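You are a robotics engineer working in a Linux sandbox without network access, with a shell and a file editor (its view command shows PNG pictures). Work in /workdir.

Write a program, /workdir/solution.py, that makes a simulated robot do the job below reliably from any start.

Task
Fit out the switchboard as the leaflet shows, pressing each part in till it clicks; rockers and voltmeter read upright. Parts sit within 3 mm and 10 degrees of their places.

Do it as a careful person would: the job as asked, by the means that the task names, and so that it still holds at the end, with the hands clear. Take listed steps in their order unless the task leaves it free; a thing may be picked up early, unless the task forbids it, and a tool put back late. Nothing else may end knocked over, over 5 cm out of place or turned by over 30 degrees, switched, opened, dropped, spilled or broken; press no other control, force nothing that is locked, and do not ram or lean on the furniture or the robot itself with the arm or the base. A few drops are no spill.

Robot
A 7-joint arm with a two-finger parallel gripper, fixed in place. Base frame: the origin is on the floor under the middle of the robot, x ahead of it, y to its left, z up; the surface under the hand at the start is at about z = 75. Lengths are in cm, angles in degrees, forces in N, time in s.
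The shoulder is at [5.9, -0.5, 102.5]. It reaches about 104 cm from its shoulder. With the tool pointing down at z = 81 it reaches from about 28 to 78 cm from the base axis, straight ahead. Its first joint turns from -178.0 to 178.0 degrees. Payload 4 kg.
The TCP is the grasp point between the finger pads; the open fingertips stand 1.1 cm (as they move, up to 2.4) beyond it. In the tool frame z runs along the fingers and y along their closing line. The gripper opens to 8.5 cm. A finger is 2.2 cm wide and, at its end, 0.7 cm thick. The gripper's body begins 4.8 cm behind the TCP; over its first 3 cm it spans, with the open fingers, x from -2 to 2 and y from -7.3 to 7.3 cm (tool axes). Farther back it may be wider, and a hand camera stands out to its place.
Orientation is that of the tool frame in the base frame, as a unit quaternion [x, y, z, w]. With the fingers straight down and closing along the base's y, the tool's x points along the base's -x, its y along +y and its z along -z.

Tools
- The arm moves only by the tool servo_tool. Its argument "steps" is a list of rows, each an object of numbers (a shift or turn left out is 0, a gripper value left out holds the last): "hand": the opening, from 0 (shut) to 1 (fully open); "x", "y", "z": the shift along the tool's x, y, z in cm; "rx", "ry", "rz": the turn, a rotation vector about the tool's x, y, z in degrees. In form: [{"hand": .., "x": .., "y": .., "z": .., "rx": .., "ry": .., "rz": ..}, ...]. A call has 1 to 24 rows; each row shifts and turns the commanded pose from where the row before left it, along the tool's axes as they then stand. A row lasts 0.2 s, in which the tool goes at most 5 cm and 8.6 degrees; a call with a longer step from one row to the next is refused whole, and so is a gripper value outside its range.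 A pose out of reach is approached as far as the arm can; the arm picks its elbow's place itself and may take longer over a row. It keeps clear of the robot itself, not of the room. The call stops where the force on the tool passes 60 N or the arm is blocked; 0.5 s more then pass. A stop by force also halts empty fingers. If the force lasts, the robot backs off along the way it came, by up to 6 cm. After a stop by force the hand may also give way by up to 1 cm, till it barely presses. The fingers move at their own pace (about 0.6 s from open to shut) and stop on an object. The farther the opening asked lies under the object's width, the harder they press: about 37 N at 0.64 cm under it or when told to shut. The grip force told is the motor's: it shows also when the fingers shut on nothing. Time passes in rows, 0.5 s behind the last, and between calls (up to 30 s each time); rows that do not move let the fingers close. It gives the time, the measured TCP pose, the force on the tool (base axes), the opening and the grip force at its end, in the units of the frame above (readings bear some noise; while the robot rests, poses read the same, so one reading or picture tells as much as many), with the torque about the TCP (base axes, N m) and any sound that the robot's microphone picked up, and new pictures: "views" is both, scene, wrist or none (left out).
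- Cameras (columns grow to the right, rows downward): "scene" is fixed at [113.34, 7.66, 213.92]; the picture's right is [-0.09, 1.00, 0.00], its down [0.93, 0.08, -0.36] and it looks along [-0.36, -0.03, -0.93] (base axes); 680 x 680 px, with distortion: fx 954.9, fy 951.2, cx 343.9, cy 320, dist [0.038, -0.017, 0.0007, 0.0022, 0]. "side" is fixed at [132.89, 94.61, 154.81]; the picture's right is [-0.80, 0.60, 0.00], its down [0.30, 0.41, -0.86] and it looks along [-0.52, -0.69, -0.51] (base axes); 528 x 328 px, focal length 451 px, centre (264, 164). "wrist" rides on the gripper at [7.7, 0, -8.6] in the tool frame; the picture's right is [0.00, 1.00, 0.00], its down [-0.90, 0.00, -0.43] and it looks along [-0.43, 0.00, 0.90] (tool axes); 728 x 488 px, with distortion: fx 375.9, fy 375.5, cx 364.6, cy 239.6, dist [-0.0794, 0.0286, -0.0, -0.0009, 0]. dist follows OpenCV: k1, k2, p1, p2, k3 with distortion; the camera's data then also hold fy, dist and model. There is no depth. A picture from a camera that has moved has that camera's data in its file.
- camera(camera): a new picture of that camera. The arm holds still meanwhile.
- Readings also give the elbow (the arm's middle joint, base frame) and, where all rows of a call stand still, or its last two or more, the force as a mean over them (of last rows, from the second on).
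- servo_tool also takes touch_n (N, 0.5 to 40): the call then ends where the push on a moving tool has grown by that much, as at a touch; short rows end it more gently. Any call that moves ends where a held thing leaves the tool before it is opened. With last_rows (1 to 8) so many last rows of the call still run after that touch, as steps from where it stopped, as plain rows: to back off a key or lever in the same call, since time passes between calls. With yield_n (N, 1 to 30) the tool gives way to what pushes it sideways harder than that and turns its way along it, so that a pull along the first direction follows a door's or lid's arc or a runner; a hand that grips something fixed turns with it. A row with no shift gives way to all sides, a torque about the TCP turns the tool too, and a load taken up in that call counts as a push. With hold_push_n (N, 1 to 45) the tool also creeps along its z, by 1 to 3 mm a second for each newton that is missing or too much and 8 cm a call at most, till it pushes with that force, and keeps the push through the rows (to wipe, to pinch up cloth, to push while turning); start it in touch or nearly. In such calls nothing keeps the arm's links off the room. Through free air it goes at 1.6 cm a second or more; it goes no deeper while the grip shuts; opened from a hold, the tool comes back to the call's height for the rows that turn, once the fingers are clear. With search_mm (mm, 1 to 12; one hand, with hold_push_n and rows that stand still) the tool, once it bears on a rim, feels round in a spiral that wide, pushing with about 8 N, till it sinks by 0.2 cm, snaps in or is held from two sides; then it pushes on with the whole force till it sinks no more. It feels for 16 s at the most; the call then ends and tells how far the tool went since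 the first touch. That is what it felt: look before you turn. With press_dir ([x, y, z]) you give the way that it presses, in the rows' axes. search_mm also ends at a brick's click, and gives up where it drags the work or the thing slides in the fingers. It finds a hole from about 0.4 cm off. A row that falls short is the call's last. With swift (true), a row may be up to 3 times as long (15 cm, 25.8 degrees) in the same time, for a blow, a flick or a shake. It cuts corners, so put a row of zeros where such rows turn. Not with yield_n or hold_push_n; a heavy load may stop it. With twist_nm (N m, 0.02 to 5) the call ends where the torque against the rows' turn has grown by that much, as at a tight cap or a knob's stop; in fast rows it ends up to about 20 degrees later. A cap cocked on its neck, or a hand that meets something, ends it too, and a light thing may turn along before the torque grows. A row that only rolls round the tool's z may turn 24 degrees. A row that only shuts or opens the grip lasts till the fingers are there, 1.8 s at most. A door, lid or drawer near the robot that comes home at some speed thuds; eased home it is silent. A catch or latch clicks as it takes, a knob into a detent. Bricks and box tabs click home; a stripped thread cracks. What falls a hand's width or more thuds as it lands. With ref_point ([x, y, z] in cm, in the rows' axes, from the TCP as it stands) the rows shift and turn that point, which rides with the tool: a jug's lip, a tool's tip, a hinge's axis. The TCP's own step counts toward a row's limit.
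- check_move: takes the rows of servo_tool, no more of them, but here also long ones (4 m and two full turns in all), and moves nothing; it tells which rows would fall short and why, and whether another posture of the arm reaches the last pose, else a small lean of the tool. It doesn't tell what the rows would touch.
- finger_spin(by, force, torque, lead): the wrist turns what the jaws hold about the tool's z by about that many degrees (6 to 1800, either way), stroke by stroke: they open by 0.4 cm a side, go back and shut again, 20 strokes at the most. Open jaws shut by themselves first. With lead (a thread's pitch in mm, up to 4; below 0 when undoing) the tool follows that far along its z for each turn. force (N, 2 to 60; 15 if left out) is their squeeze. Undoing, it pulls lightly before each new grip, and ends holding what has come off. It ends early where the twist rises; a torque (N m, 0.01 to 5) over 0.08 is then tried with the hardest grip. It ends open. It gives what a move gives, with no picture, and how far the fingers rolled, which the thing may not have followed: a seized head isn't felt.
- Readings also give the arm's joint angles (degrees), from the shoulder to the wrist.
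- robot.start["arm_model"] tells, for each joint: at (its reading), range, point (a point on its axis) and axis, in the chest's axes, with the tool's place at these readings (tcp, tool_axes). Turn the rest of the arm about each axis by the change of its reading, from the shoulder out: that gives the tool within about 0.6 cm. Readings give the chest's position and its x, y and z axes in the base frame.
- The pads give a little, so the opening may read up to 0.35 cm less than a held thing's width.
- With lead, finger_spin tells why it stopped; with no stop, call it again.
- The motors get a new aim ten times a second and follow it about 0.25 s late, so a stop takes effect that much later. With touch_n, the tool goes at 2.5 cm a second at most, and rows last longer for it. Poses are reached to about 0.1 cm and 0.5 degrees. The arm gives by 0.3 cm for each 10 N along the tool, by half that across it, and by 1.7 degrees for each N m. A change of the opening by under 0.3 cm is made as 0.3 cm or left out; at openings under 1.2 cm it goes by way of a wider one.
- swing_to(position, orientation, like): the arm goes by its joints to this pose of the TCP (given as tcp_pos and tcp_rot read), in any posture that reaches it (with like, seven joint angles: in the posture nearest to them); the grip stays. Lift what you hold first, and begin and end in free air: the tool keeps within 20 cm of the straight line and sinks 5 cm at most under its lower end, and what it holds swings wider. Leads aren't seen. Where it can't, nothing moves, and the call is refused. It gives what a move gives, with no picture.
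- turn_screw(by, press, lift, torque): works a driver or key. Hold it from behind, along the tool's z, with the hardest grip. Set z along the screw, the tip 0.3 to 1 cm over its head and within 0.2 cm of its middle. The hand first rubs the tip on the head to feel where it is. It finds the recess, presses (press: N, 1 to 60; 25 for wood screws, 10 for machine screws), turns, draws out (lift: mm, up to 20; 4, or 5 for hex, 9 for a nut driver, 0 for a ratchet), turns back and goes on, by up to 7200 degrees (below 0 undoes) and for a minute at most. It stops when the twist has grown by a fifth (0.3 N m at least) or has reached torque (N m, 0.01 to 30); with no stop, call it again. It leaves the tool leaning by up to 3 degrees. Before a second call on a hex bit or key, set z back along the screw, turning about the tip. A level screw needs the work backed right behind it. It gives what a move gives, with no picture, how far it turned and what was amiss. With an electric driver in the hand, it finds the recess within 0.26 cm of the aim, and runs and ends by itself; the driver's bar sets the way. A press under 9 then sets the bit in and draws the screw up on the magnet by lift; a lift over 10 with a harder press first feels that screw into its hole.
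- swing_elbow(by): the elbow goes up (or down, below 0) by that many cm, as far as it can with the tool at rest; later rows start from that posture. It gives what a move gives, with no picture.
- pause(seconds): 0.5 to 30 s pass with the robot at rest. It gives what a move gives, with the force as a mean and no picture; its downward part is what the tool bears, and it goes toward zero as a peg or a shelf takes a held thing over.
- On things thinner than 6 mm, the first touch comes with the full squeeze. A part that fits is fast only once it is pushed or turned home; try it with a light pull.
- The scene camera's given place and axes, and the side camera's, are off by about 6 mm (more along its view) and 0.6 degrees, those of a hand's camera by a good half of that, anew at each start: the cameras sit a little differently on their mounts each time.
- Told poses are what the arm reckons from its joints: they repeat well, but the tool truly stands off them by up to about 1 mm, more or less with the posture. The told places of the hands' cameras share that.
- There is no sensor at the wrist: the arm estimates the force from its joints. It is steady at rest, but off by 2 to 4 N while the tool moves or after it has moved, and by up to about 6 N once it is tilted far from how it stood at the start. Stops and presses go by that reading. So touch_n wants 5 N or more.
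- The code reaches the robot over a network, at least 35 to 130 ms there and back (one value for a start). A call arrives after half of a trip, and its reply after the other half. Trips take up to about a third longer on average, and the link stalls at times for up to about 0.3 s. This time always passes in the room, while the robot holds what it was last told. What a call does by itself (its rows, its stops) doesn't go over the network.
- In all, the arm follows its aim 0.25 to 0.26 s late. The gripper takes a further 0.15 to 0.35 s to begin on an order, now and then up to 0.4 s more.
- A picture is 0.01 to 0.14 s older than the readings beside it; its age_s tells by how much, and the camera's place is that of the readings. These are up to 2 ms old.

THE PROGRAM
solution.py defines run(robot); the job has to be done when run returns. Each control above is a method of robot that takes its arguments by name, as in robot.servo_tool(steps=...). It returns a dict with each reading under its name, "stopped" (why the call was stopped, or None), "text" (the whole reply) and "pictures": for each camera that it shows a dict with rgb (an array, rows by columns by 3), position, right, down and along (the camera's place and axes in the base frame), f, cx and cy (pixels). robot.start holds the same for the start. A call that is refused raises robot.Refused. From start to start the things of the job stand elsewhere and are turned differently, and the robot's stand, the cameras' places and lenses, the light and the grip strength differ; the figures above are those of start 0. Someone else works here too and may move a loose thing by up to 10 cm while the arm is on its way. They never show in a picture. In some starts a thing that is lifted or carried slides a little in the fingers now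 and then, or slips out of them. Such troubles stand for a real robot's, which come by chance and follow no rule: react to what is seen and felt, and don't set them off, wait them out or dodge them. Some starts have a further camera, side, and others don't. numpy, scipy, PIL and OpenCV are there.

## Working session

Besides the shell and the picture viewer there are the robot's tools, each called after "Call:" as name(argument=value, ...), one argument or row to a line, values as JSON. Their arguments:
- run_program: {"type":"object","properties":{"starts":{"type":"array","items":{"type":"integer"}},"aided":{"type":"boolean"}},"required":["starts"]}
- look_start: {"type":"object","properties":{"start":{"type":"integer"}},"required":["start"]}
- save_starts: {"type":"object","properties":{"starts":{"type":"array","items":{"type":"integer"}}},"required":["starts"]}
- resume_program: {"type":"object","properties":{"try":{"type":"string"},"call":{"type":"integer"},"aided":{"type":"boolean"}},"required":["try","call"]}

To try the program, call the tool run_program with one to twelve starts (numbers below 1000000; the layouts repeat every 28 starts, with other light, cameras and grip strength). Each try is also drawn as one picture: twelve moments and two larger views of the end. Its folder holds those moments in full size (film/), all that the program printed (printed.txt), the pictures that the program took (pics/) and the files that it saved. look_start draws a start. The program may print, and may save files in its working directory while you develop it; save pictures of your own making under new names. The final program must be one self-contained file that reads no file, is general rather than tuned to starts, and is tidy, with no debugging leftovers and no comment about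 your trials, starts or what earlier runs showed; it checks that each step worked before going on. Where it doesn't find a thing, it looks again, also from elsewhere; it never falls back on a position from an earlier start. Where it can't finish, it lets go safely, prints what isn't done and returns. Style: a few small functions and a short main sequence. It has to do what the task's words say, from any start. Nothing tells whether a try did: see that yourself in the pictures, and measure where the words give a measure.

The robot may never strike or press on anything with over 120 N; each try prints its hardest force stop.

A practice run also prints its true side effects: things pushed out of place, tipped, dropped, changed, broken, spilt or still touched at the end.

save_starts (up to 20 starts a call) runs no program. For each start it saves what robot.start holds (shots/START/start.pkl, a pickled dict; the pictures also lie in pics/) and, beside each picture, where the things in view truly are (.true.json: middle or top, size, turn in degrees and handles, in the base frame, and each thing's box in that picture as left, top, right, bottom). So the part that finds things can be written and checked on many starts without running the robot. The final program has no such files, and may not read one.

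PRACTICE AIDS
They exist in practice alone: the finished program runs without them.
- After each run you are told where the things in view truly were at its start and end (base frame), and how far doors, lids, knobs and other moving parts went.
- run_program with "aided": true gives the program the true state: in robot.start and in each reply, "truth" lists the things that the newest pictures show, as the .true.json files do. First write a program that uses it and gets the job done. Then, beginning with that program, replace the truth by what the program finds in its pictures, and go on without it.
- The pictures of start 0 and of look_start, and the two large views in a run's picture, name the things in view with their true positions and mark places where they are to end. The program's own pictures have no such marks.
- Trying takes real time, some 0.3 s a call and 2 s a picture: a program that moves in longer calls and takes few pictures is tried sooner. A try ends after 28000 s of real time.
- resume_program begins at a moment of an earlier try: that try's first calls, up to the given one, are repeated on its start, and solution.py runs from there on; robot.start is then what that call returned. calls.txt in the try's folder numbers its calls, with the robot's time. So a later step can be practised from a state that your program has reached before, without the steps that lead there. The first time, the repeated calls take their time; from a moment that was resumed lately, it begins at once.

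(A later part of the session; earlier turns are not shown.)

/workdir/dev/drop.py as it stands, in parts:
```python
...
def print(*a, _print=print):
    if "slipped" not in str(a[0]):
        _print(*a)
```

```bash
cd /workdir && cat src/f_*.py src/g_*.py
```

```text
# ---------------------------------------------------------------- what is known of the bench

def block(T, corners):
    """The box, or cylinder, round some corners: its frame's inverse, half sizes and rounding."""
    low, high = corners.min(0), corners.max(0)
    return inv(T @ pose((low + high) / 2)), (high - low) / 2, (high - low)[0] / 2 * (len(corners) > 24)


class Room:
    """Blocks on the table that the hand has to keep off."""

    def __init__(self, blocks, floor=TABLE):
        self.frames, self.halves, self.roundings = (np.array(column) for column in zip(*blocks))
        self.floor = floor

    def clearance(self, points, limit=2.0):
        """The least distance from the points to any block or the floor, up to a limit; below 0 inside."""
        least = min(limit, points[:, 2].min() - self.floor)
        if least < 0:
            return least
        outside = abs(self.frames[:, :3, :3] @ points.T + self.frames[:, :3, 3:]) - self.halves[..., None]
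        which, point = np.nonzero(outside.max(1) < least)
        rounding, (x, y, z) = self.roundings[which], outside[which, :, point].T
        x, y = x + rounding, y + rounding
        side = np.hypot(np.maximum(x, 0), np.maximum(y, 0)) + np.minimum(np.maximum(x, y), 0) - rounding
        return (np.hypot(np.maximum(side, 0), np.maximum(z, 0)) + np.minimum(np.maximum(side, z), 0)).min(initial=least)

    def hides(self, eye, points):
        """Whether a block stands between the eye and each point."""
        hidden = np.zeros(points.shape[:-1], bool)
        for frame, half in zip(self.frames, self.halves):
            start = apply(frame, eye)
            way = apply(frame, points) - start + 1e-9
            a, b = (-half - start) / way, (half - start) / way
            hidden |= np.minimum(a, b).max(-1).clip(0) < np.maximum(a, b).min(-1).clip(None, 1)
        return hidden


@dataclass
class Bench:
    parts: list
    case: np.ndarray = None
    leaflet: np.ndarray = None
    holder: np.ndarray = None
    boards: list = field(default_factory=list)
    spots: np.ndarray = None
    slots: list = field(default_factory=list)    # where breakers have been taken out of the holder

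    def seat(self, part, spin=0):
        return self.case @ pose(part.seat, turn(Z, spin))

    def case_shape(self):
        """The case as it now looks, with the parts that are in it."""
        return CASE + [(paint, apply(inv(self.case) @ part.where, corners + 0.01 * Z))
                       for part in self.parts if part.seated for paint, corners in part.head]

    def move_case(self, case):
        for part in self.parts:
            if part.seated:
                part.where = case @ inv(self.case) @ part.where
        self.case = case

    def surfaces(self):
        """The pose and size of each raised top, lowest first."""
        return [*[(board, (24, 26)) for board in self.boards], *[(self.holder, (22, 4))] * bool(self.boards), (self.case, (25, 21))]

    def floor(self, points, margin):
        """The height of what lies under each point, with the raised tops grown by a margin."""
        heights = np.full(points.shape[:-1], TABLE)
        for T, size in self.surfaces():
            heights[(abs(apply(inv(T), points)[..., :2]) < np.divide(size, 2) + margin).all(-1)] = T[2, 3]
        return heights

    def landfall(self, eye, point, height):
        """Where the line of sight to a point first comes down to this height over what lies under it."""
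        line = eye + np.outer((np.arange(PANEL + height, TABLE, -0.1) - eye[2]) / (point[2] - eye[2]), point - eye)
        return line[(line[:, 2] - self.floor(line, -0.5) < height + 0.05).argmax()]

    def landings(self, part, T):
        """The rises by which a part in this pose might come to rest: on what is under it, or in its seat."""
        corners, seat = apply(T, part.corners), self.seat(part)[:3, 3]
        floors = {self.floor(corners, margin).max() for margin in (-1.2, 0.6)}
        in_seat = T[2, 2] > 0.99 and norm(seat[:2] - T[:2, 3]) < 1.5
        return [floor - corners[:, 2].min() for floor in floors] + [seat[2] - T[2, 3]] * bool(in_seat)

    def unrest(self, part, T):
        """A penalty for a part that would float, or sink in farther than a hole lets it."""
        corners, head = apply(T, part.corners), apply(T, part.head[-1][1])
        floating = (corners[:, 2] - self.floor(corners, 0.8)).min()
        sunk = max((np.minimum(self.floor(corners, -0.8), BOARD_TOP) - corners[:, 2]).max(),
                   (self.floor(head, -0.8) - head[:, 2]).max())
        return 0.8 * np.clip(max(floating, sunk) - 0.25, 0, 0.3)

    def off_wall(self, point):
        """The direction away from the case, if the point lies in the shadow of its wall."""
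        local = apply(inv(self.case), point) * [1, 1, 0]
        away = local - np.clip(local, [-12, -10, 0], [12, 10, 0])
        return self.case[:3, :3] @ unit(away) if 0 < norm(away) < 4.5 and point[2] < PANEL - 1 else np.zeros(3)

    def in_holder(self, point):
        return (abs(apply(inv(self.holder), point)) < [11, 1.8, 0.4]).all()

    def in_seat(self, part, T):
        return norm(T[:3, 3] - self.seat(part)[:3, 3]) < 0.5

    def in_hole(self, part, T):
        """Whether the part would stand in the holder, or loosely in its seat."""
        return (part.kind == "breaker" and self.in_holder(T[:3, 3])) or self.in_seat(part, T)

    def free_slots(self, part):
        """Where a breaker can be stood up loosely: in its own seat, or in a slot that was lately emptied."""
        empty = [slot for slot in self.slots if all(norm(other.centre - slot[:3, 3]) > 2.5 for other in self.others(part))]
        return [self.seat(part), *empty[-2:]] * (part.kind == "breaker")

    def others(self, part):
        return [other for other in self.parts if other is not part and other.where is not None]

    def leaflet_blocks(self):
        face_on = self.leaflet @ pose(axes=LEAFLET_LEAN)
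        return [block(face_on, slab(44.5, 32, -3, 0.8, at=(0, 14.85))), block(self.leaflet, slab(44.5, 11, 0, 24, at=(0, 17.5)))]

    def unexplained(self, view, points, on_case):
        """Whether the view of each point is free of the leaflet, the seated parts and, unless on it, the case."""
        blocks = self.leaflet_blocks() + [block(self.case, slab(25, 21, 0, -4))] * (not on_case)
        blocks += [block(part.where, 1.1 * corners) for part in self.parts if part.seated for _, corners in part.pieces]
        return ~Room(blocks).hides(view.eye, points)

    def room(self, without=None, floor=TABLE):
        blocks = self.leaflet_blocks() + [block(T, slab(*np.add(size, 0.1), 0, -9)) for T, size in self.surfaces()]
        blocks += [block(self.case, slab(0.5, 3.3, 0, 0.75, at=(x, BREAKER_ROW))) for x in (-11.05, 11.05)]
        blocks += [block(other.where, corners) for other in self.others(without) for _, corners in other.pieces]
        return Room(blocks, floor)


# ---------------------------------------------------------------- planning

HOVER = 3.0    # how far from its end a careful approach begins
Holds = namedtuple("Holds", "poses widths merits firm")    # each pose is the tool's in the part's frame
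Move = namedtuple("Move", "cost hold width opening goal final rough", defaults=[None] * 6)


def corner_holds(width):
    """Holds with a corner of each pad on a lying breaker, which leave its foot free to go into a slot."""
    for lean, part_turn, tool_turn in itertools.product((30, 37, 45), *[(np.eye(4), HALF_TURN)] * 2):
        corner = pose([-0.18, 0, 2.2 * math.cos(math.radians(lean)) - 0.1], turn(Y, -90 - lean))
        yield part_turn @ corner @ pose([-1.1, 0, -fingertip(width)]) @ tool_turn, width, 0.3, False


@lru_cache(maxsize=None)
def holds(kind):
    """All the ways in which the fingers can sit squarely on a part."""
    rows = list(corner_holds(2.0)) if kind == "breaker" else []
    for grip in one_of(kind).grips:
        middle = grip.zone.mean(0)
        for y, tilt in itertools.product((grip.axis, -grip.axis), np.arange(0, 360, 7.5)):
            z = turn(y, tilt) @ (X if y[2] else -Z)
            R = np.column_stack([np.cross(y, z), y, z])
            across, _, along = ((grip.zone - middle) @ R).T
            for bite, aside in itertools.product((-0.15, 0.05, 0.21, 0.35, 0.55, 0.8, 1.1), (0, -0.5, 0.5)):
                share = np.mean((abs(across - aside) < 1.1) & (along < bite))
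                if share > 0.33:
                    hold = pose(middle + R @ [aside, 0, bite - fingertip(grip.width)], R)
                    merit = min(share, 3 * share - 1.24) - 0.3 * abs(aside) - 0.04 * norm(middle[:2])
                    rows.append((hold, grip.width, merit, grip.firm))
    return Holds(*map(np.array, zip(*rows)))


def rough_holds(part):
    """Holds that close level from any side on the part as it now lies; it may turn in them."""
    rows = []
    for yaw in range(0, 360, 15):
        axes = part.where[:3, :3].T @ turn(Z, heading(part.where[:3, 1]) + yaw)
        low, high = (part.corners @ axes).min(0), (part.corners @ axes).max(0)
        (x, y, z), width = (low + high) / 2, high[1] - low[1]
        zone = face((x - 0.5, y, low[2] + 0.2), (x + 0.5, y, z + 0.35))
        for tilt, aside, height in itertools.product(range(-45, 46, 15), np.linspace(-1, 1, 9), (0.15, 0.7)):
            tips = pose([x + aside, y, low[2] + height + 1.1 * abs(math.sin(math.radians(tilt)))], pointing_down(0, tilt))
            across, _, along = apply(inv(tips), zone).T
            share = np.mean((abs(across) < 1.1) & (along < 0))
            if share > 0.33 and width < 7:
                rows.append((pose(axes=axes) @ tips @ pose(-fingertip(width) * Z), width, share - 0.2 * (abs(aside) + width), False))
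    return Holds(*map(np.array, zip(*rows)))


def tilt_of(tools):
    return np.degrees(np.arccos(np.clip(-tools[..., 2, 2], -1, 1)))


def strain(tools):
    """A penalty for poses that twist the wrist or stretch the arm; infinite if they can't be come down to."""
    stack = tools.reshape(-1, 4, 4)
    above = pose(HOVER * Z) @ stack
    cost = 0.04 * np.maximum(stretch(above) - 68, 0) + abs(joint_angles(stack)[:, [4, 6]]).sum(1) / 1500
    return np.where(within_reach(stack) & within_reach(above), cost, np.inf).reshape(tools.shape[:-2])


def raised(tool, by):
    """The tool lifted, as nearly straight up as the pads can slide."""
    return shifted(tool, by * unit(Z - tool[2, 1] * tool[:3, 1]))


def crowding(room, tool, width, opening):
    """A penalty for gripping or letting go close to other things; infinite if the hand would touch them."""
    shut, apart = hand_points(round(width, 1)), hand_points(round(opening, 1))
    points = [apply(tool, shut), *[apply(raised(tool, by), apart) for by in (0, 1.2, HOVER)],
              arm_points(joint_angles(tool[None])[0])]
    clear = room.clearance(np.vstack(points), 0.7)
    return 1.2 * (0.7 - clear) if clear > 0.12 else math.inf


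def approach(room, tool, width):
    """The penalty for taking a part at this pose, and the opening to come down with."""
    roomy = crowding(room, tool, width, width + 1.5)
    if roomy < 0.3:
        return roomy, width + 1.5
    return min((roomy, width + 1.5), (crowding(room, tool, width, width + 0.8) + 0.3, width + 0.8))


def best_first(poses, merits, penalty, apart=10):
    """Costs and indices, by falling merit less penalty, of poses that are turned some degrees apart.

    The longer the search takes, the sooner it settles for one.
    """
    merits, judged = merits.copy(), []
    for tried in range(3000):
        index = merits.argmax()
        if judged and min(judged)[0] <= tried / 1500 - merits[index]:
            yield min(judged)
            alike = (poses[:, :3, :3] * poses[min(judged)[1], :3, :3]).sum((1, 2)) > 1 + 2 * math.cos(math.radians(apart))
            merits[alike], judged = -np.inf, [(cost, i) for cost, i in judged if not alike[i]]
        elif merits[index] == -np.inf:
            return
        else:
            cost, merits[index] = penalty(index) - merits[index], -np.inf
            if cost < math.inf:
                judged.append((cost, index))


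def pickings(room, options, where):
    """The merit of each hold where the part now is, and a function for its penalty and opening."""
    tools, merits = where @ options.poses, np.full(len(options.poses), -np.inf)
    steep = tilt_of(tools) < 62
    merits[steep] = options.merits[steep] - strain(tools[steep]) - (tilt_of(tools[steep]) / 70) ** 3
    return merits, lru_cache(maxsize=None)(lambda i: approach(room, tools[i], options.widths[i]))


def cheapest(moves):
    return min(filter(None, moves), key=lambda move: move.cost, default=None)


def seats(bench, part):
    """Costs and poses in which the part can be pressed in. A cover that is far off has to be brought in aslant."""
    leans = (0, 5, -5, 10, -10) if part.kind == "cover" else (0,)
    for spin, lean in itertools.product(part.spins, leans):
        backward = part.kind == "breaker" and spin == 180    # the leaflet shows its button toward the rockers
        yield 1.5 * backward + 0.3 * abs(lean), bench.seat(part, spin) @ pose(axes=turn(X, lean))


def seating(room, part, choices, final):
    """A function that gives the best way to take the part from a pose and put it in a hole: home if final, else loosely."""
    options, (extras, goals) = holds(part.kind), map(np.array, zip(*choices))
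    tilts, costs = tilt_of(options.poses), np.full((len(options.poses), len(goals)), np.inf)
    fit = options.firm & (tilts < 31) if final else tilts < 65
    costs[fit] = extras + strain(goals @ options.poses[fit, None]) + 0.012 * tilts[fit, None]
    goals, short = goals[costs.argmin(1)], pose(0.5 * Z * (not final))
    placing = lru_cache(maxsize=None)(
        lambda i: crowding(room, short @ goals[i] @ options.poses[i], options.widths[i], options.widths[i] + 0.8))

    def move_from(where):
        merits, picking = pickings(room, options, where)
        ranked = best_first(options.poses, merits - costs.min(1), lambda i: placing(i) + (placing(i) < math.inf and picking(i)[0]))
        return next((Move(cost, options.poses[i], options.widths[i], picking(i)[1], goals[i], final) for cost, i in ranked), None)

    return move_from


def resting_places(bench, room, part, start, hold, width, up):
    """Costs and poses, handiest first, in which the part held at `start` can be let go with `up` pointing up."""
    attitude = pose(axes=facing(up).T) @ pose(-part.middle)
    attitude[2, 3] -= apply(attitude, part.corners)[:, 2].min()
    spots = bench.spots
    for other in bench.others(part):
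        spots = spots[norm(spots[:, :3] - other.centre, axis=1) > 7.5]
    goals = np.tile([pose(axes=turn(Z, yaw)) @ attitude for yaw in range(0, 360, 15)], (len(spots), 1, 1))
    spots = spots.repeat(24, 0)
    goals[:, :3, 3] += spots[:, :3]
    tools, places = goals @ hold, spots[:, :2]
    merits = (np.minimum(spots[:, 3], 20) / 25 - strain(tools) - abs(joint_angles(tools) - joint_angles(start[None])).max(1) / 300
              - norm(places - start[:2, 3], axis=1) / 70 - norm(places - bench.case[:2, 3], axis=1) / 140
              - np.maximum(norm(places - SHOULDER[:2], axis=1) - 66, 0) / 20)
    merits[norm(tools[:, :2, 3] - HAND * tools[:, :2, 2] - bench.case[:2, 3], axis=1) > 55] = -np.inf    # the wrist stays over the table

    def penalty(index):
        corners = apply(goals[index], part.corners)
        free = np.ptp(bench.floor(corners, 1)) == 0 and room.clearance(corners + Z) > 0.9
        return crowding(room, tools[index], width, width + 1.2) if free else math.inf

    return ((cost, goals[index]) for cost, index in best_first(goals, merits, penalty, 50))


def move_to_rest(bench, room, part, options, where, ups, next_move, hold_count, place_count):
    """The best way to set the part down with one of `ups` pointing up, counting in the `next_move` from there."""
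    (merits, picking), ups = pickings(room, options, where), np.array(ups)
    level = abs(options.poses[:, :3, 1] @ ups.T)
    tilts = np.degrees(np.arccos(np.clip(-options.poses[:, :3, 2] @ ups.T, -1, 1)))
    costs = np.where((level < 0.2) & (tilts < 72), level + (tilts / 70) ** 3, np.inf)
    ups, moves = ups[costs.argmin(1)], []

    def penalty(i):
        lowest = (apply(options.poses[i], hand_points(round(options.widths[i], 1))) @ ups[i]).min()
        clear = lowest - (part.corners @ ups[i]).min()
        return picking(i)[0] + max(0, 0.8 - clear) if clear > 0.12 else math.inf

    for tried, (cost, i) in enumerate(best_first(options.poses, merits - costs.min(1), penalty), 1):
        hold, width = options.poses[i], options.widths[i]
        places = itertools.islice(resting_places(bench, room, part, where @ hold, hold, width, ups[i]), 7)
        moves += itertools.islice((Move(cost + effort + then.cost, hold, width, picking(i)[1], goal, False)
                                   for effort, goal in places if (then := next_move(goal))), place_count)
        if tried >= hold_count * (1 if moves else 2):
            break
    return cheapest(moves)


def plan(bench, part):
    """The next move: into the seat; else upright onto a free spot, or a breaker into a slot; else onto its side;
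    else, held any way, just out of a tight spot."""
    room, options = bench.room(part), holds(part.kind)
    seat_it = seating(room, part, seats(bench, part), True)
    slot_it = [seating(room, part, [(0.4 * bench.in_holder(slot[:3, 3]), slot @ spin)], False)
               for slot in bench.free_slots(part) for spin in (np.eye(4), HALF_TURN)]

    def stand_it(where, hold_count=2):
        if slot_it:
            return cheapest(move_from(where) for move_from in slot_it)
        return move_to_rest(bench, room, part, options, where, [Z], seat_it, hold_count, 1)

    def free_it(where):
        move = move_to_rest(bench, room, part, rough_holds(part), where, [where[2, :3]], lambda _: Move(0), 4, 1)
        return move and move._replace(rough=True)

    return ((part.readable and seat_it(part.where)) or stand_it(part.where, 4)
            or (part.lying and move_to_rest(bench, room, part, options, part.where, part.lying, stand_it, 2, 4))
            or free_it(part.where))


def viewpoint(room, target, distance, yaw=0):
    """A free pose of the tool with its camera over the target, looking down as nearly as the arm allows."""
    for tilt, swing in itertools.product((25, 33, 41, 49, 57, 12, 0), (0, 30, -30, 60, -60)):
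        camera = pose(target, pointing_down(azimuth(target) + yaw + swing, tilt)) @ pose(axes=HAND_CAMERA[:3, :3])
        tool = camera @ pose([-0.13 * distance, 0, -distance]) @ inv(HAND_CAMERA)
        q = joints(tool)
        if q is not None and stretch(tool) < LONGEST - 1 and room.clearance(body_points(q, 8.5)) > 1.5:
            return tool
    return None


def body_points(q, gap, load=()):
    return np.vstack([apply(tool_pose(q), np.vstack([hand_points(round(gap, 1)), *load])), arm_points(q)])


def lifted(tool, height):
    """The tool at no less than this height, drawn in as far as the arm's reach needs."""
    tool = shifted(tool, max(height - tool[2, 3], 0) * Z)
    while stretch(tool) > LONGEST - 0.01:
        tool = shifted(tool, -0.3 * turn(Z, azimuth(tool[:3, 3])) @ X)
    return tool


def route(room, start, end, gap, load):
    """Poses that lead from start to end: up, across by the joints no higher than needed, and down."""
    def at_height(tool, height):
        return lifted(shifted(tool, (height - tool[2, 3]) * Z), height)

    def free(tool):
        q = joints(tool, slack=8)
        return q is not None and room.clearance(body_points(q, gap, load)) > 1

    ends = joint_angles(np.array([start, end]))
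    tools = [tool_pose(q) for q in np.linspace(*ends, 2 + int(np.ptp(ends, axis=0).max() / 3))]
    heights = np.array([next((height for height in np.arange(lowest, 128) if free(at_height(tool, height))), np.inf)
                        for tool, lowest in zip(tools, np.linspace(start[2, 3], end[2, 3], len(tools)))])
    if np.isinf(heights).any():
        return None
    steps = abs(np.subtract.outer(*[np.arange(len(tools))] * 2))
    slope = max(1.5, 2 * abs(end[2, 3] - start[2, 3]) / len(tools))
    raises = (heights - slope * np.maximum(steps - 1, 0)).max(1)
    return [at_height(tool, height) for tool, height in zip(tools, raises)] + [end]
```

```bash
cd /workdir && cat src/h_*.py src/i_*.py
```

```text
# ---------------------------------------------------------------- moving and looking

class Setback(Exception):
    """A step did not work out."""


def stops_along(start, path, step):
    """Poses along a path, evenly spaced and no farther apart than one row may go."""
    poses, lengths = [start, *path], [0]
    for a, b in zip(poses, poses[1:]):
        way = inv(a) @ b
        lengths.append(lengths[-1] + max(norm(way[:3, 3]) / step, norm(rotation_vector(way[:3, :3])) / 7.5, 1e-6))
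    for length in np.linspace(0, lengths[-1], 1 + math.ceil(lengths[-1]))[1:]:
        k = min(np.searchsorted(lengths, length), len(path))
        way, share = inv(poses[k - 1]) @ poses[k], (length - lengths[k - 1]) / (lengths[k] - lengths[k - 1])
        yield poses[k - 1] @ pose(share * way[:3, 3], turn(rotation_vector(way[:3, :3]), share))


def row(a, b):
    way = inv(a) @ b
    return dict(zip(("x", "y", "z", "rx", "ry", "rz"), map(float, [*way[:3, 3], *rotation_vector(way[:3, :3])])))


class Arm:
    """The robot, its latest readings and how its two cameras truly sit."""

    def __init__(self, robot):
        self.robot, self.reply = robot, robot.start
        self.mounts = {"wrist": np.eye(4), "scene": np.eye(4)}
        self.hold, self.load = None, []    # the tool's pose on the held part, and that part's corners in the tool frame
        self.clicked = False

    @property
    def tool(self):
        return pose(self.reply["tcp_pos"], Rotation.from_quat(self.reply["tcp_rot"]).as_matrix())

    @property
    def gap(self):
        return float(np.clip(self.reply["finger_gap"], 0, 8.5))

    def servo(self, steps, **options):
        self.reply = self.robot.servo_tool(steps=steps, **options)
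        for sound in re.findall(r"\b(snap|pop)\b", self.reply["text"]):
            self.clicked = sound == "snap"

    def grip(self, gap):
        self.servo([{"hand": float(np.clip(gap / 8.5, 0, 1))}])

    def follow(self, path, step=4.2, rest=0, **options):
        """Go through the poses with the elbow up, and rest for some rows; False if the arm was stopped."""
        stops = [self.tool, *stops_along(self.tool, path, step)]
        rows = [row(a, b) for a, b in zip(stops, stops[1:])]
        for first in range(0, len(rows), 12):
            self.servo(rows[first:first + 12] + [{}] * rest * (first + 12 >= len(rows)), **options)
            if self.reply["stopped"]:
                return False
            if not options and self.reply["elbow"][2] < limbs(joint_angles(self.tool[None])[0])[1][2, 3] - 2:
                self.reply = self.robot.swing_elbow(by=30)
        return True

    def unwind(self, q):
        """From whatever posture it starts in, bring the arm to these joint angles."""
        self.follow([lifted(self.tool, 113)])
        start, roll = joint_angles(self.tool[None])[0], self.reply["joint angles"][6]
        start[6] = roll + wrap(start[6] - roll)
        self.follow([tool_pose(between) for between in np.linspace(start, q, 40)])
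        with suppress(self.robot.Refused):
            self.reply = self.robot.swing_to(position=self.reply["tcp_pos"], orientation=self.reply["tcp_rot"], like=q.tolist())

    def go(self, bench, end, held=None):
        """Travel to a pose, well above the parts and round the leaflet."""
        path = route(bench.room(held, floor=PANEL + 0.5), self.tool, end, self.gap, self.load)
        if path is None:
            raise Setback("no free way")
        if not self.follow(path, rest=2):
            raise Setback(f"stopped on the way: {self.reply['stopped']}")

    def feel_to(self, above, end):
        """Line up above a pose and go gently to it, or till something bears; returns how far short the tool is."""
        path = [above, end]
        for _ in range(4):
            before = self.tool
            arrived = self.follow(path, step=0.5, touch_n=7)
            short, path = norm(self.tool[:3, 3] - end[:3, 3]), [end]
            if arrived or short < 0.3 or norm(self.tool[:3, 3] - before[:3, 3]) < 0.3:
                break
        return short

    def press(self, force, **search):
        """Bear straight down with a force; a search circles by some millimetres while it is on a rim."""
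        self.servo([{}] * 5, hold_push_n=force, press_dir=(self.tool[:3, :3].T @ -Z).tolist(), **search)

    def view(self, camera="wrist"):
        view = View(self.robot.camera(camera=camera)["pictures"][camera], self.mounts[camera])
        hide_robot(view, camera, self.tool, self.gap, np.array(self.reply["elbow"]))
        return view


def hide_robot(view, camera, tool, gap, elbow):
    """Mark the parts of a picture that the robot itself fills."""
    if camera == "wrist":
        view.free[round(0.9 * len(view.free)):] = 0
        for half, line in finger_links(gap):
            view.cover(view.free, apply(tool, [(x, y, z) for x in (-half, half) for y, z in line]), 0, 4)
        return
    cube, wrist = slab(11, 11, -5.5, 5.5), tool[:3, 3] - HAND * tool[:3, 2]
    view.cover(view.free, apply(tool, hand_points(8.5)), 0, 12)
    for a, b in ((SHOULDER, elbow), (elbow, wrist)):
        view.cover(view.free, np.vstack([a + cube, b + cube]), 0, 12)


# ---------------------------------------------------------------- the job

def across(point):
    """The level direction at right angles to the arm's reach toward a point."""
    return turn(Z, azimuth(point)) @ Y


def look(arm, bench, targets, distance, yaws=(0, 0, 0, 0), held=None):
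    """Hand-camera pictures from above each of the targets that the arm can get over."""
    views = []
    if held is None and arm.gap < 8:
        arm.grip(8.5)
    for target, yaw in zip(targets, yaws):
        tool = viewpoint(bench.room(held), target, distance, yaw)
        if tool is not None:
            arm.go(bench, tool, held)
            views.append(arm.view())
            for corners in arm.load:
                views[-1].cover(views[-1].free, apply(arm.tool, corners), 0, 10)
    return views


def look_over(arm, bench, centre, distance, held=None, yaw=0):
    """Two pictures of a spot from either side of it, the nearer side first."""
    sides = [centre + side * (3 + 0.13 * distance) * turn(Z, yaw) @ across(centre) for side in (-1, 1)]
    return look(arm, bench, sorted(sides, key=lambda p: norm(p - arm.tool[:3, 3])), distance, (yaw, yaw), held)


def parking(bearing):
    """Joint angles that put the hand high up and near the base, out of the scene camera's way."""
    return np.array([bearing, 0, 0, 72, 0, 105, 0], float)


def survey_bench(arm, bench):
    """Find the case and the leaflet in a scene picture that also shows the boards, from a parked arm."""
    bearing = azimuth(arm.tool[:3, 3])
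    for aside in (0, 35, -35):
        arm.unwind(parking(bearing + aside))
        scene = arm.view("scene")
        case = find_case(scene)
        leaflet = find_leaflet(scene, case.pose) if case.score > 0.45 else Fit(0, None)
        if leaflet.score > 0.45 and len(list(find_boards(scene, case.pose))) > 1:
            bench.case, bench.leaflet = case.pose, leaflet.pose
            return scene
    raise Setback("the case, the leaflet or a board was not found")


def measure_case(arm, bench, scene):
    """Measure the case and the hand camera's offset from four sides, and square the scene camera with them."""
    centre = bench.case[:3, 3] - 3 * turn(Z, azimuth(bench.case[:3, 3])) @ X
    views = look(arm, bench, [centre + side * across(centre) for side in (0, -7, 7, 0)], 25, (50, 0, 0, -50))
    rough = best_fit(views, CASE, [shifted(bench.case, offset) for offset in face((-1.5, -1.5, 0), (1.5, 1.5, 0))[::6]],
                     ON_TABLE, (24, 16, 10, 6, 3))
    case, arm.mounts["wrist"] = calibrate(views, rough.pose)
    if support(views, CASE, case) < 0.5:
        raise Setback("the case could not be measured")
    correction = case @ inv(bench.case)
    bench.case, bench.leaflet, scene.camera = case, correction @ bench.leaflet, correction @ scene.camera
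    arm.mounts["scene"] = inv(scene.told) @ scene.camera


def measure_boards(arm, bench, scene):
    """Measure each board from above, and take stock of the parts on and round it."""
    looks = [(look_over(arm, bench, rough[:3, 3] + 1.5 * Z, 32), rough) for rough in find_boards(scene, bench.case)]
    bench.boards = [fit.pose for views, rough in looks if views and (fit := fit_board(views, rough)).score > 0.35]
    if len(bench.boards) < 2:
        raise Setback("the boards could not be measured")
    bench.holder = find_holder([view for views, _ in looks for view in views], bench.boards)
    bench.spots = find_spots(scene, bench)
    for views, rough in looks:
        update_parts(bench, views, rough[:3, 3], 44)


def sweep(arm, bench, part, spot):
    """Whether the part shows within 20 cm of a spot."""
    views = look_over(arm, bench, np.array([*spot[:2], BOARD_TOP + 1.5]), 32)
    return any(part in update_parts(bench, views, spot, 44, part, on_case) for on_case in (False, True))


def look_closely(arm, bench, part):
    """Pictures that fix the part's pose, taken over where it is thought to be; None if it is not there."""
    for _ in range(3):
        centre = part.centre
        if part.kind == "cover":
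            views = look(arm, bench, apply(part.where, [(-9, 0, 0), (0, -4, 3), (0, 4, 3), (9, 0, 0)]), 23)
        else:
            views = look_over(arm, bench, centre + 5 * bench.off_wall(centre), 19.5, yaw=(0, 50, -50)[part.setbacks % 3])
        if part not in update_parts(bench, views, centre, 22, part, on_case=centre[2] > PANEL - 0.5):
            return None
        if norm(part.centre - centre) < 3:
            read_way_up(views, part)
            return views
    return None


def leads(arm, bench, part):
    """Spots at which to search for a part: where it was, what the scene camera suggests, then all over the table."""
    last, spots = bench.case[:3, 3], bench.spots[:, :3]
    if part.where is not None:
        last, part.where = part.centre, None
        yield last
    arm.go(bench, tool_pose(parking(azimuth(bench.case[:3, 3]))))
    scene = arm.view("scene")
    fits = [fit for on_case, size in ((False, 120), (True, 32))
            for fit in sightings(bench, [scene], part, bench.case[:3, 3], size, on_case)]
    for spot in [fit.pose[:3, 3] for fit in sorted(fits, key=lambda fit: -fit.score)[:3]]:
        if norm(spots - spot, axis=1).min() < 17 and all(norm(other.centre - spot) > 2.5 for other in bench.others(part)):
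            yield spot
    while len(spots):
        spot = spots[norm(spots - last, axis=1).argmin()]
        spots = spots[norm(spots - spot, axis=1) > 22]
        yield spot


def locate(arm, bench, part):
    """Fresh close pictures of the part, wherever it has got to."""
    views = part.where is not None and look_closely(arm, bench, part)
    for spot in () if views else leads(arm, bench, part):
        views = sweep(arm, bench, part, spot) and look_closely(arm, bench, part)
        if views:
            break
        part.where = None
    if not views:
        raise Setback("it was not found")
    return views


def least_gap(move):
    """The opening below which the fingers no longer have the part as planned."""
    return 0.25 if move.rough else max(move.width - 0.8, 0.25)


def pick(arm, bench, part, move, views):
    """Take the part as planned, after a last look from just above it, and lift it."""
    arm.grip(move.opening)
    arm.go(bench, raised(part.where @ move.hold, HOVER), held=part)
    last = arm.view()
    note("hover", bench=bench, part=part, views=views + [last], move=move)
    if support([last], part.head if bench.in_hole(part, part.where) else part.pieces, part.where, 8) < 0.2:
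        raise Setback("it has moved")
    part.where = settle(bench, views + [last], part, part.where, (4, 3, 2)).pose
    note("refit", bench=bench, part=part, views=views + [last], move=move)
    if part.kind == "breaker" and part.where[2, 2] > 0.9999 and bench.in_holder(part.where[:3, 3]):
        bench.slots.append(part.where)
    tool = part.where @ move.hold
    if arm.feel_to(raised(tool, HOVER - 0.5), tool) > 0.4:
        raise Setback("the fingers met something")
    arm.grip(0)
    part.misses = part.misses + [part.centre] if arm.gap < 0.25 else []
    if not least_gap(move) + 0.2 < arm.gap < move.width + 0.6:
        raise Setback(f"the grip is {arm.gap:.1f} cm wide")
    arm.hold, arm.load, arm.clicked = move.hold, [apply(inv(move.hold), part.corners)], False
    arm.follow([shifted(arm.tool, HOVER * Z)], step=1.5)
    check_grip(arm, bench, part, move)


def check_grip(arm, bench, part, move):
    """If the part has slipped out, it is next looked for under the hand."""
    if arm.reply["stopped"]:
        arm.grip(0)
    if arm.gap < least_gap(move):
        held = arm.tool @ inv(arm.hold)
        arm.load, part.where = [], shifted(held, bench.landings(part, held)[-1] * Z)
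        raise Setback("it slipped out")


def carry(arm, bench, part, move, goal):
    """Bring the part over a goal, and return a picture from there."""
    try:
        arm.go(bench, shifted(goal @ arm.hold, HOVER * Z), held=part)
    finally:
        check_grip(arm, bench, part, move)
    view = arm.view()
    note("carried", bench=bench, part=part, views=[view], move=move, hold=arm.hold)
    view.cover(view.free, apply(arm.tool, arm.load[0]), 0, 10)
    return view


def let_go(arm, part, opening, where):
    arm.grip(opening)
    arm.load, part.where, part.seated = [], where, arm.clicked
    arm.follow([raised(arm.tool, HOVER)], step=1.5)


def feel_into(arm, home, search):
    """Lower the held part into a hole, circling if it bears on the rim; returns how far short the tool is."""
    arm.feel_to(shifted(home, (HOVER - 0.5) * Z), shifted(home, 0.3 * Z))
    arm.press(9)
    if arm.tool[2, 3] > home[2, 3] + 0.55 and not arm.clicked:
        arm.press(10, search_mm=search)
    return arm.tool[2, 3] - home[2, 3]


def set_down(arm, bench, part, move, goal):
    carry(arm, bench, part, move, goal)
    tool = goal @ arm.hold
    if bench.in_hole(part, goal):
        down = feel_into(arm, tool, 4) < 0.7
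        arm.press(3)
    else:
        down = arm.feel_to(shifted(tool, (HOVER - 0.5) * Z), shifted(tool, -0.1 * Z)) < 1.2
    check_grip(arm, bench, part, move)
    if not down:
        bench.spots = bench.spots[norm(bench.spots[:, :3] - goal[:3, 3], axis=1) > 10]
        raise Setback("it could not be set down there")
    let_go(arm, part, move.width + (0.8 if bench.in_hole(part, goal) else 1.2), goal)
    if part.kind == "breaker" and bench.in_seat(part, goal) and not part.seated:
        push_on_top(arm, bench, part)


def follow_case(arm, bench, part, view):
    """Whether the case is still where it was; if not, it is found again from higher up."""
    shape = bench.case_shape()
    if support([view], shape, bench.case, 8) > 0.3:
        return True
    views = look_over(arm, bench, bench.case[:3, 3], 34, part)
    fit = best_fit(views, shape, [find_case(view, shape).pose for view in views], ON_TABLE)
    if fit.score < 0.35:
        raise Setback("the case was not found again")
    bench.move_case(fit.pose)
    return False


def push_on_top(arm, bench, part):
    """Press a part that sits loosely in its seat with the shut fingertips."""
    top = apply(part.where, part.pieces[-1][1].mean(0))
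    tools = [pose(top, pointing_down(azimuth(top), tilt)) @ pose(-fingertip(0) * Z) for tilt in range(0, 41, 5)]
    tool = min(tools, key=lambda tool: strain(tool) + 0.02 * tilt_of(tool))
    arm.go(bench, shifted(tool, HOVER * Z))
    arm.grip(0)
    arm.feel_to(shifted(tool, (HOVER - 0.5) * Z), tool)
    arm.press(30)
    arm.press(4)
    arm.follow([shifted(arm.tool, HOVER * Z)], step=1.5)
    part.seated = arm.clicked


def set_upright(arm, seat):
    """Turn the voltmeter, still loose in its hole, till it reads upright; it may have turned in the fingers."""
    error = needle_turn([arm.view()], shifted(seat, 0.3 * Z)) or 0
    note("upright", bench=None, part=None, views=[], error=error)
    if abs(error) > 35:
        raise Setback("it has turned in the fingers")
    if abs(error) > 1:
        arm.follow([seat @ pose(axes=turn(Z, -error)) @ inv(seat) @ arm.tool], rest=2)


def press_in(arm, bench, part, move):
    """Feel the part into its seat and push till it clicks and stays."""
    seat = inv(bench.case) @ move.goal
    if not follow_case(arm, bench, part, carry(arm, bench, part, move, move.goal)):
        carry(arm, bench, part, move, bench.case @ seat)
    home = bench.case @ seat @ arm.hold
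    for force, search in ((26, 3), (33, 5)):
        if feel_into(arm, home, search) < 1.2:
            if part.kind == "voltmeter" and not arm.clicked:
                set_upright(arm, bench.seat(part))
            arm.press(force)
        arm.press(4)
        if arm.clicked or (part.kind == "cover" and arm.tool[2, 3] < home[2, 3] + 0.55):
            let_go(arm, part, move.width + 0.8, bench.seat(part, heading(seat[:3, 0])))
            return part.seated or push_on_top(arm, bench, part)
        arm.grip(0)
        check_grip(arm, bench, part, move)
        arm.follow([shifted(arm.tool, (home[2, 3] + HOVER - arm.tool[2, 3]) * Z)], step=0.5, rest=2)
    raise Setback("it did not click")


def recover(arm, bench, part, move):
    """After a setback, end with empty fingers in free air; what is held is put down safely, at worst where it was."""
    if arm.load:
        arm.follow([lifted(arm.tool, PANEL + 7)], step=1.5)
        ups = sorted([Z] + part.lying, key=lambda up: up @ arm.hold[:3, 2])[:2]
        places = (goal for up in ups * 2 for _, goal in itertools.islice(
            resting_places(bench, bench.room(part), part, arm.tool, arm.hold, move.width, up), 1))
        for goal in itertools.chain([part.where] if part.kind == "breaker" else [], places, [part.where]):
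            with suppress(Setback):
                return set_down(arm, bench, part, move, goal)
            if not arm.load:
                break
    arm.grip(max(arm.gap + 1, move.opening if move else 0))
    arm.load = []
    arm.follow([lifted(arm.tool, PANEL + 7)], step=1.5)


def install(arm, bench, part):
    """Find the part, take it and move it on, as often as it takes to get it seated."""
    for _ in range(12):
        move = None
        try:
            views = locate(arm, bench, part)
            move = plan(bench, part)
            if not move:
                raise Setback("there is no way to take it")
            pick(arm, bench, part, move, views)
            if move.final:
                press_in(arm, bench, part, move)
            else:
                set_down(arm, bench, part, move, move.goal)
        except (Setback, arm.robot.Refused) as setback:
            print(f"{part.name}: {setback}")
            part.setbacks += 1
            recover(arm, bench, part, move)
        if part.seated or part.setbacks > 6:
            break
    return part.seated


def run(robot):
    arm, bench = Arm(robot), Bench(leaflet_parts())
    try:
        scene = survey_bench(arm, bench)
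        measure_case(arm, bench, scene)
        measure_boards(arm, bench, scene)
        for part in bench.parts:
            if not install(arm, bench, part):
                break
        arm.follow([lifted(arm.tool, PANEL + 16)])
    except (Setback, robot.Refused) as setback:
        print(setback)
    left = [part.name for part in bench.parts if not part.seated]
    print("Not fitted: " + ", ".join(left) if left else "All parts are fitted.")
```

```bash
cd /workdir && cat > /tmp/unused.py <<'E'
import ast,re,collections
s=open('solution.py').read()
t=ast.parse(s)
names=collections.Counter(re.findall(r'[A-Za-z_]\w*',s))
for n in ast.walk(t):
    if isinstance(n,(ast.FunctionDef,ast.ClassDef)) and names[n.name]<2: print('unused def',n.name)
    if isinstance(n,ast.FunctionDef):
        used={x.id for x in ast.walk(n) if isinstance(x,ast.Name) and isinstance(x.ctx,ast.Load)}
        for a in n.args.args:
            if a.arg not in used and a.arg!='self': print('unused arg',n.name,a.arg)
        for x in ast.walk(n):
            if isinstance(x,ast.Name) and isinstance(x.ctx,ast.Store) and x.id not in used and x.id!='_': print('unused var',n.name,x.id)
for n in t.body:
    if isinstance(n,ast.Assign):
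        for x in ast.walk(n.targets[0]):
            if isinstance(x,ast.Name) and names[x.id]<2: print('unused const',x.id)
    if isinstance(n,(ast.Import,ast.ImportFrom)):
        for a in n.names:
            if names[a.asname or a.name]<2: print('unused import',a.name)
print(max(len(l) for l in s.splitlines()), 'note' in s)
E
python /tmp/unused.py; grep -n "note\|open(\|pickle\|truth" solution.py
```

```text
unused def run
143 False
```

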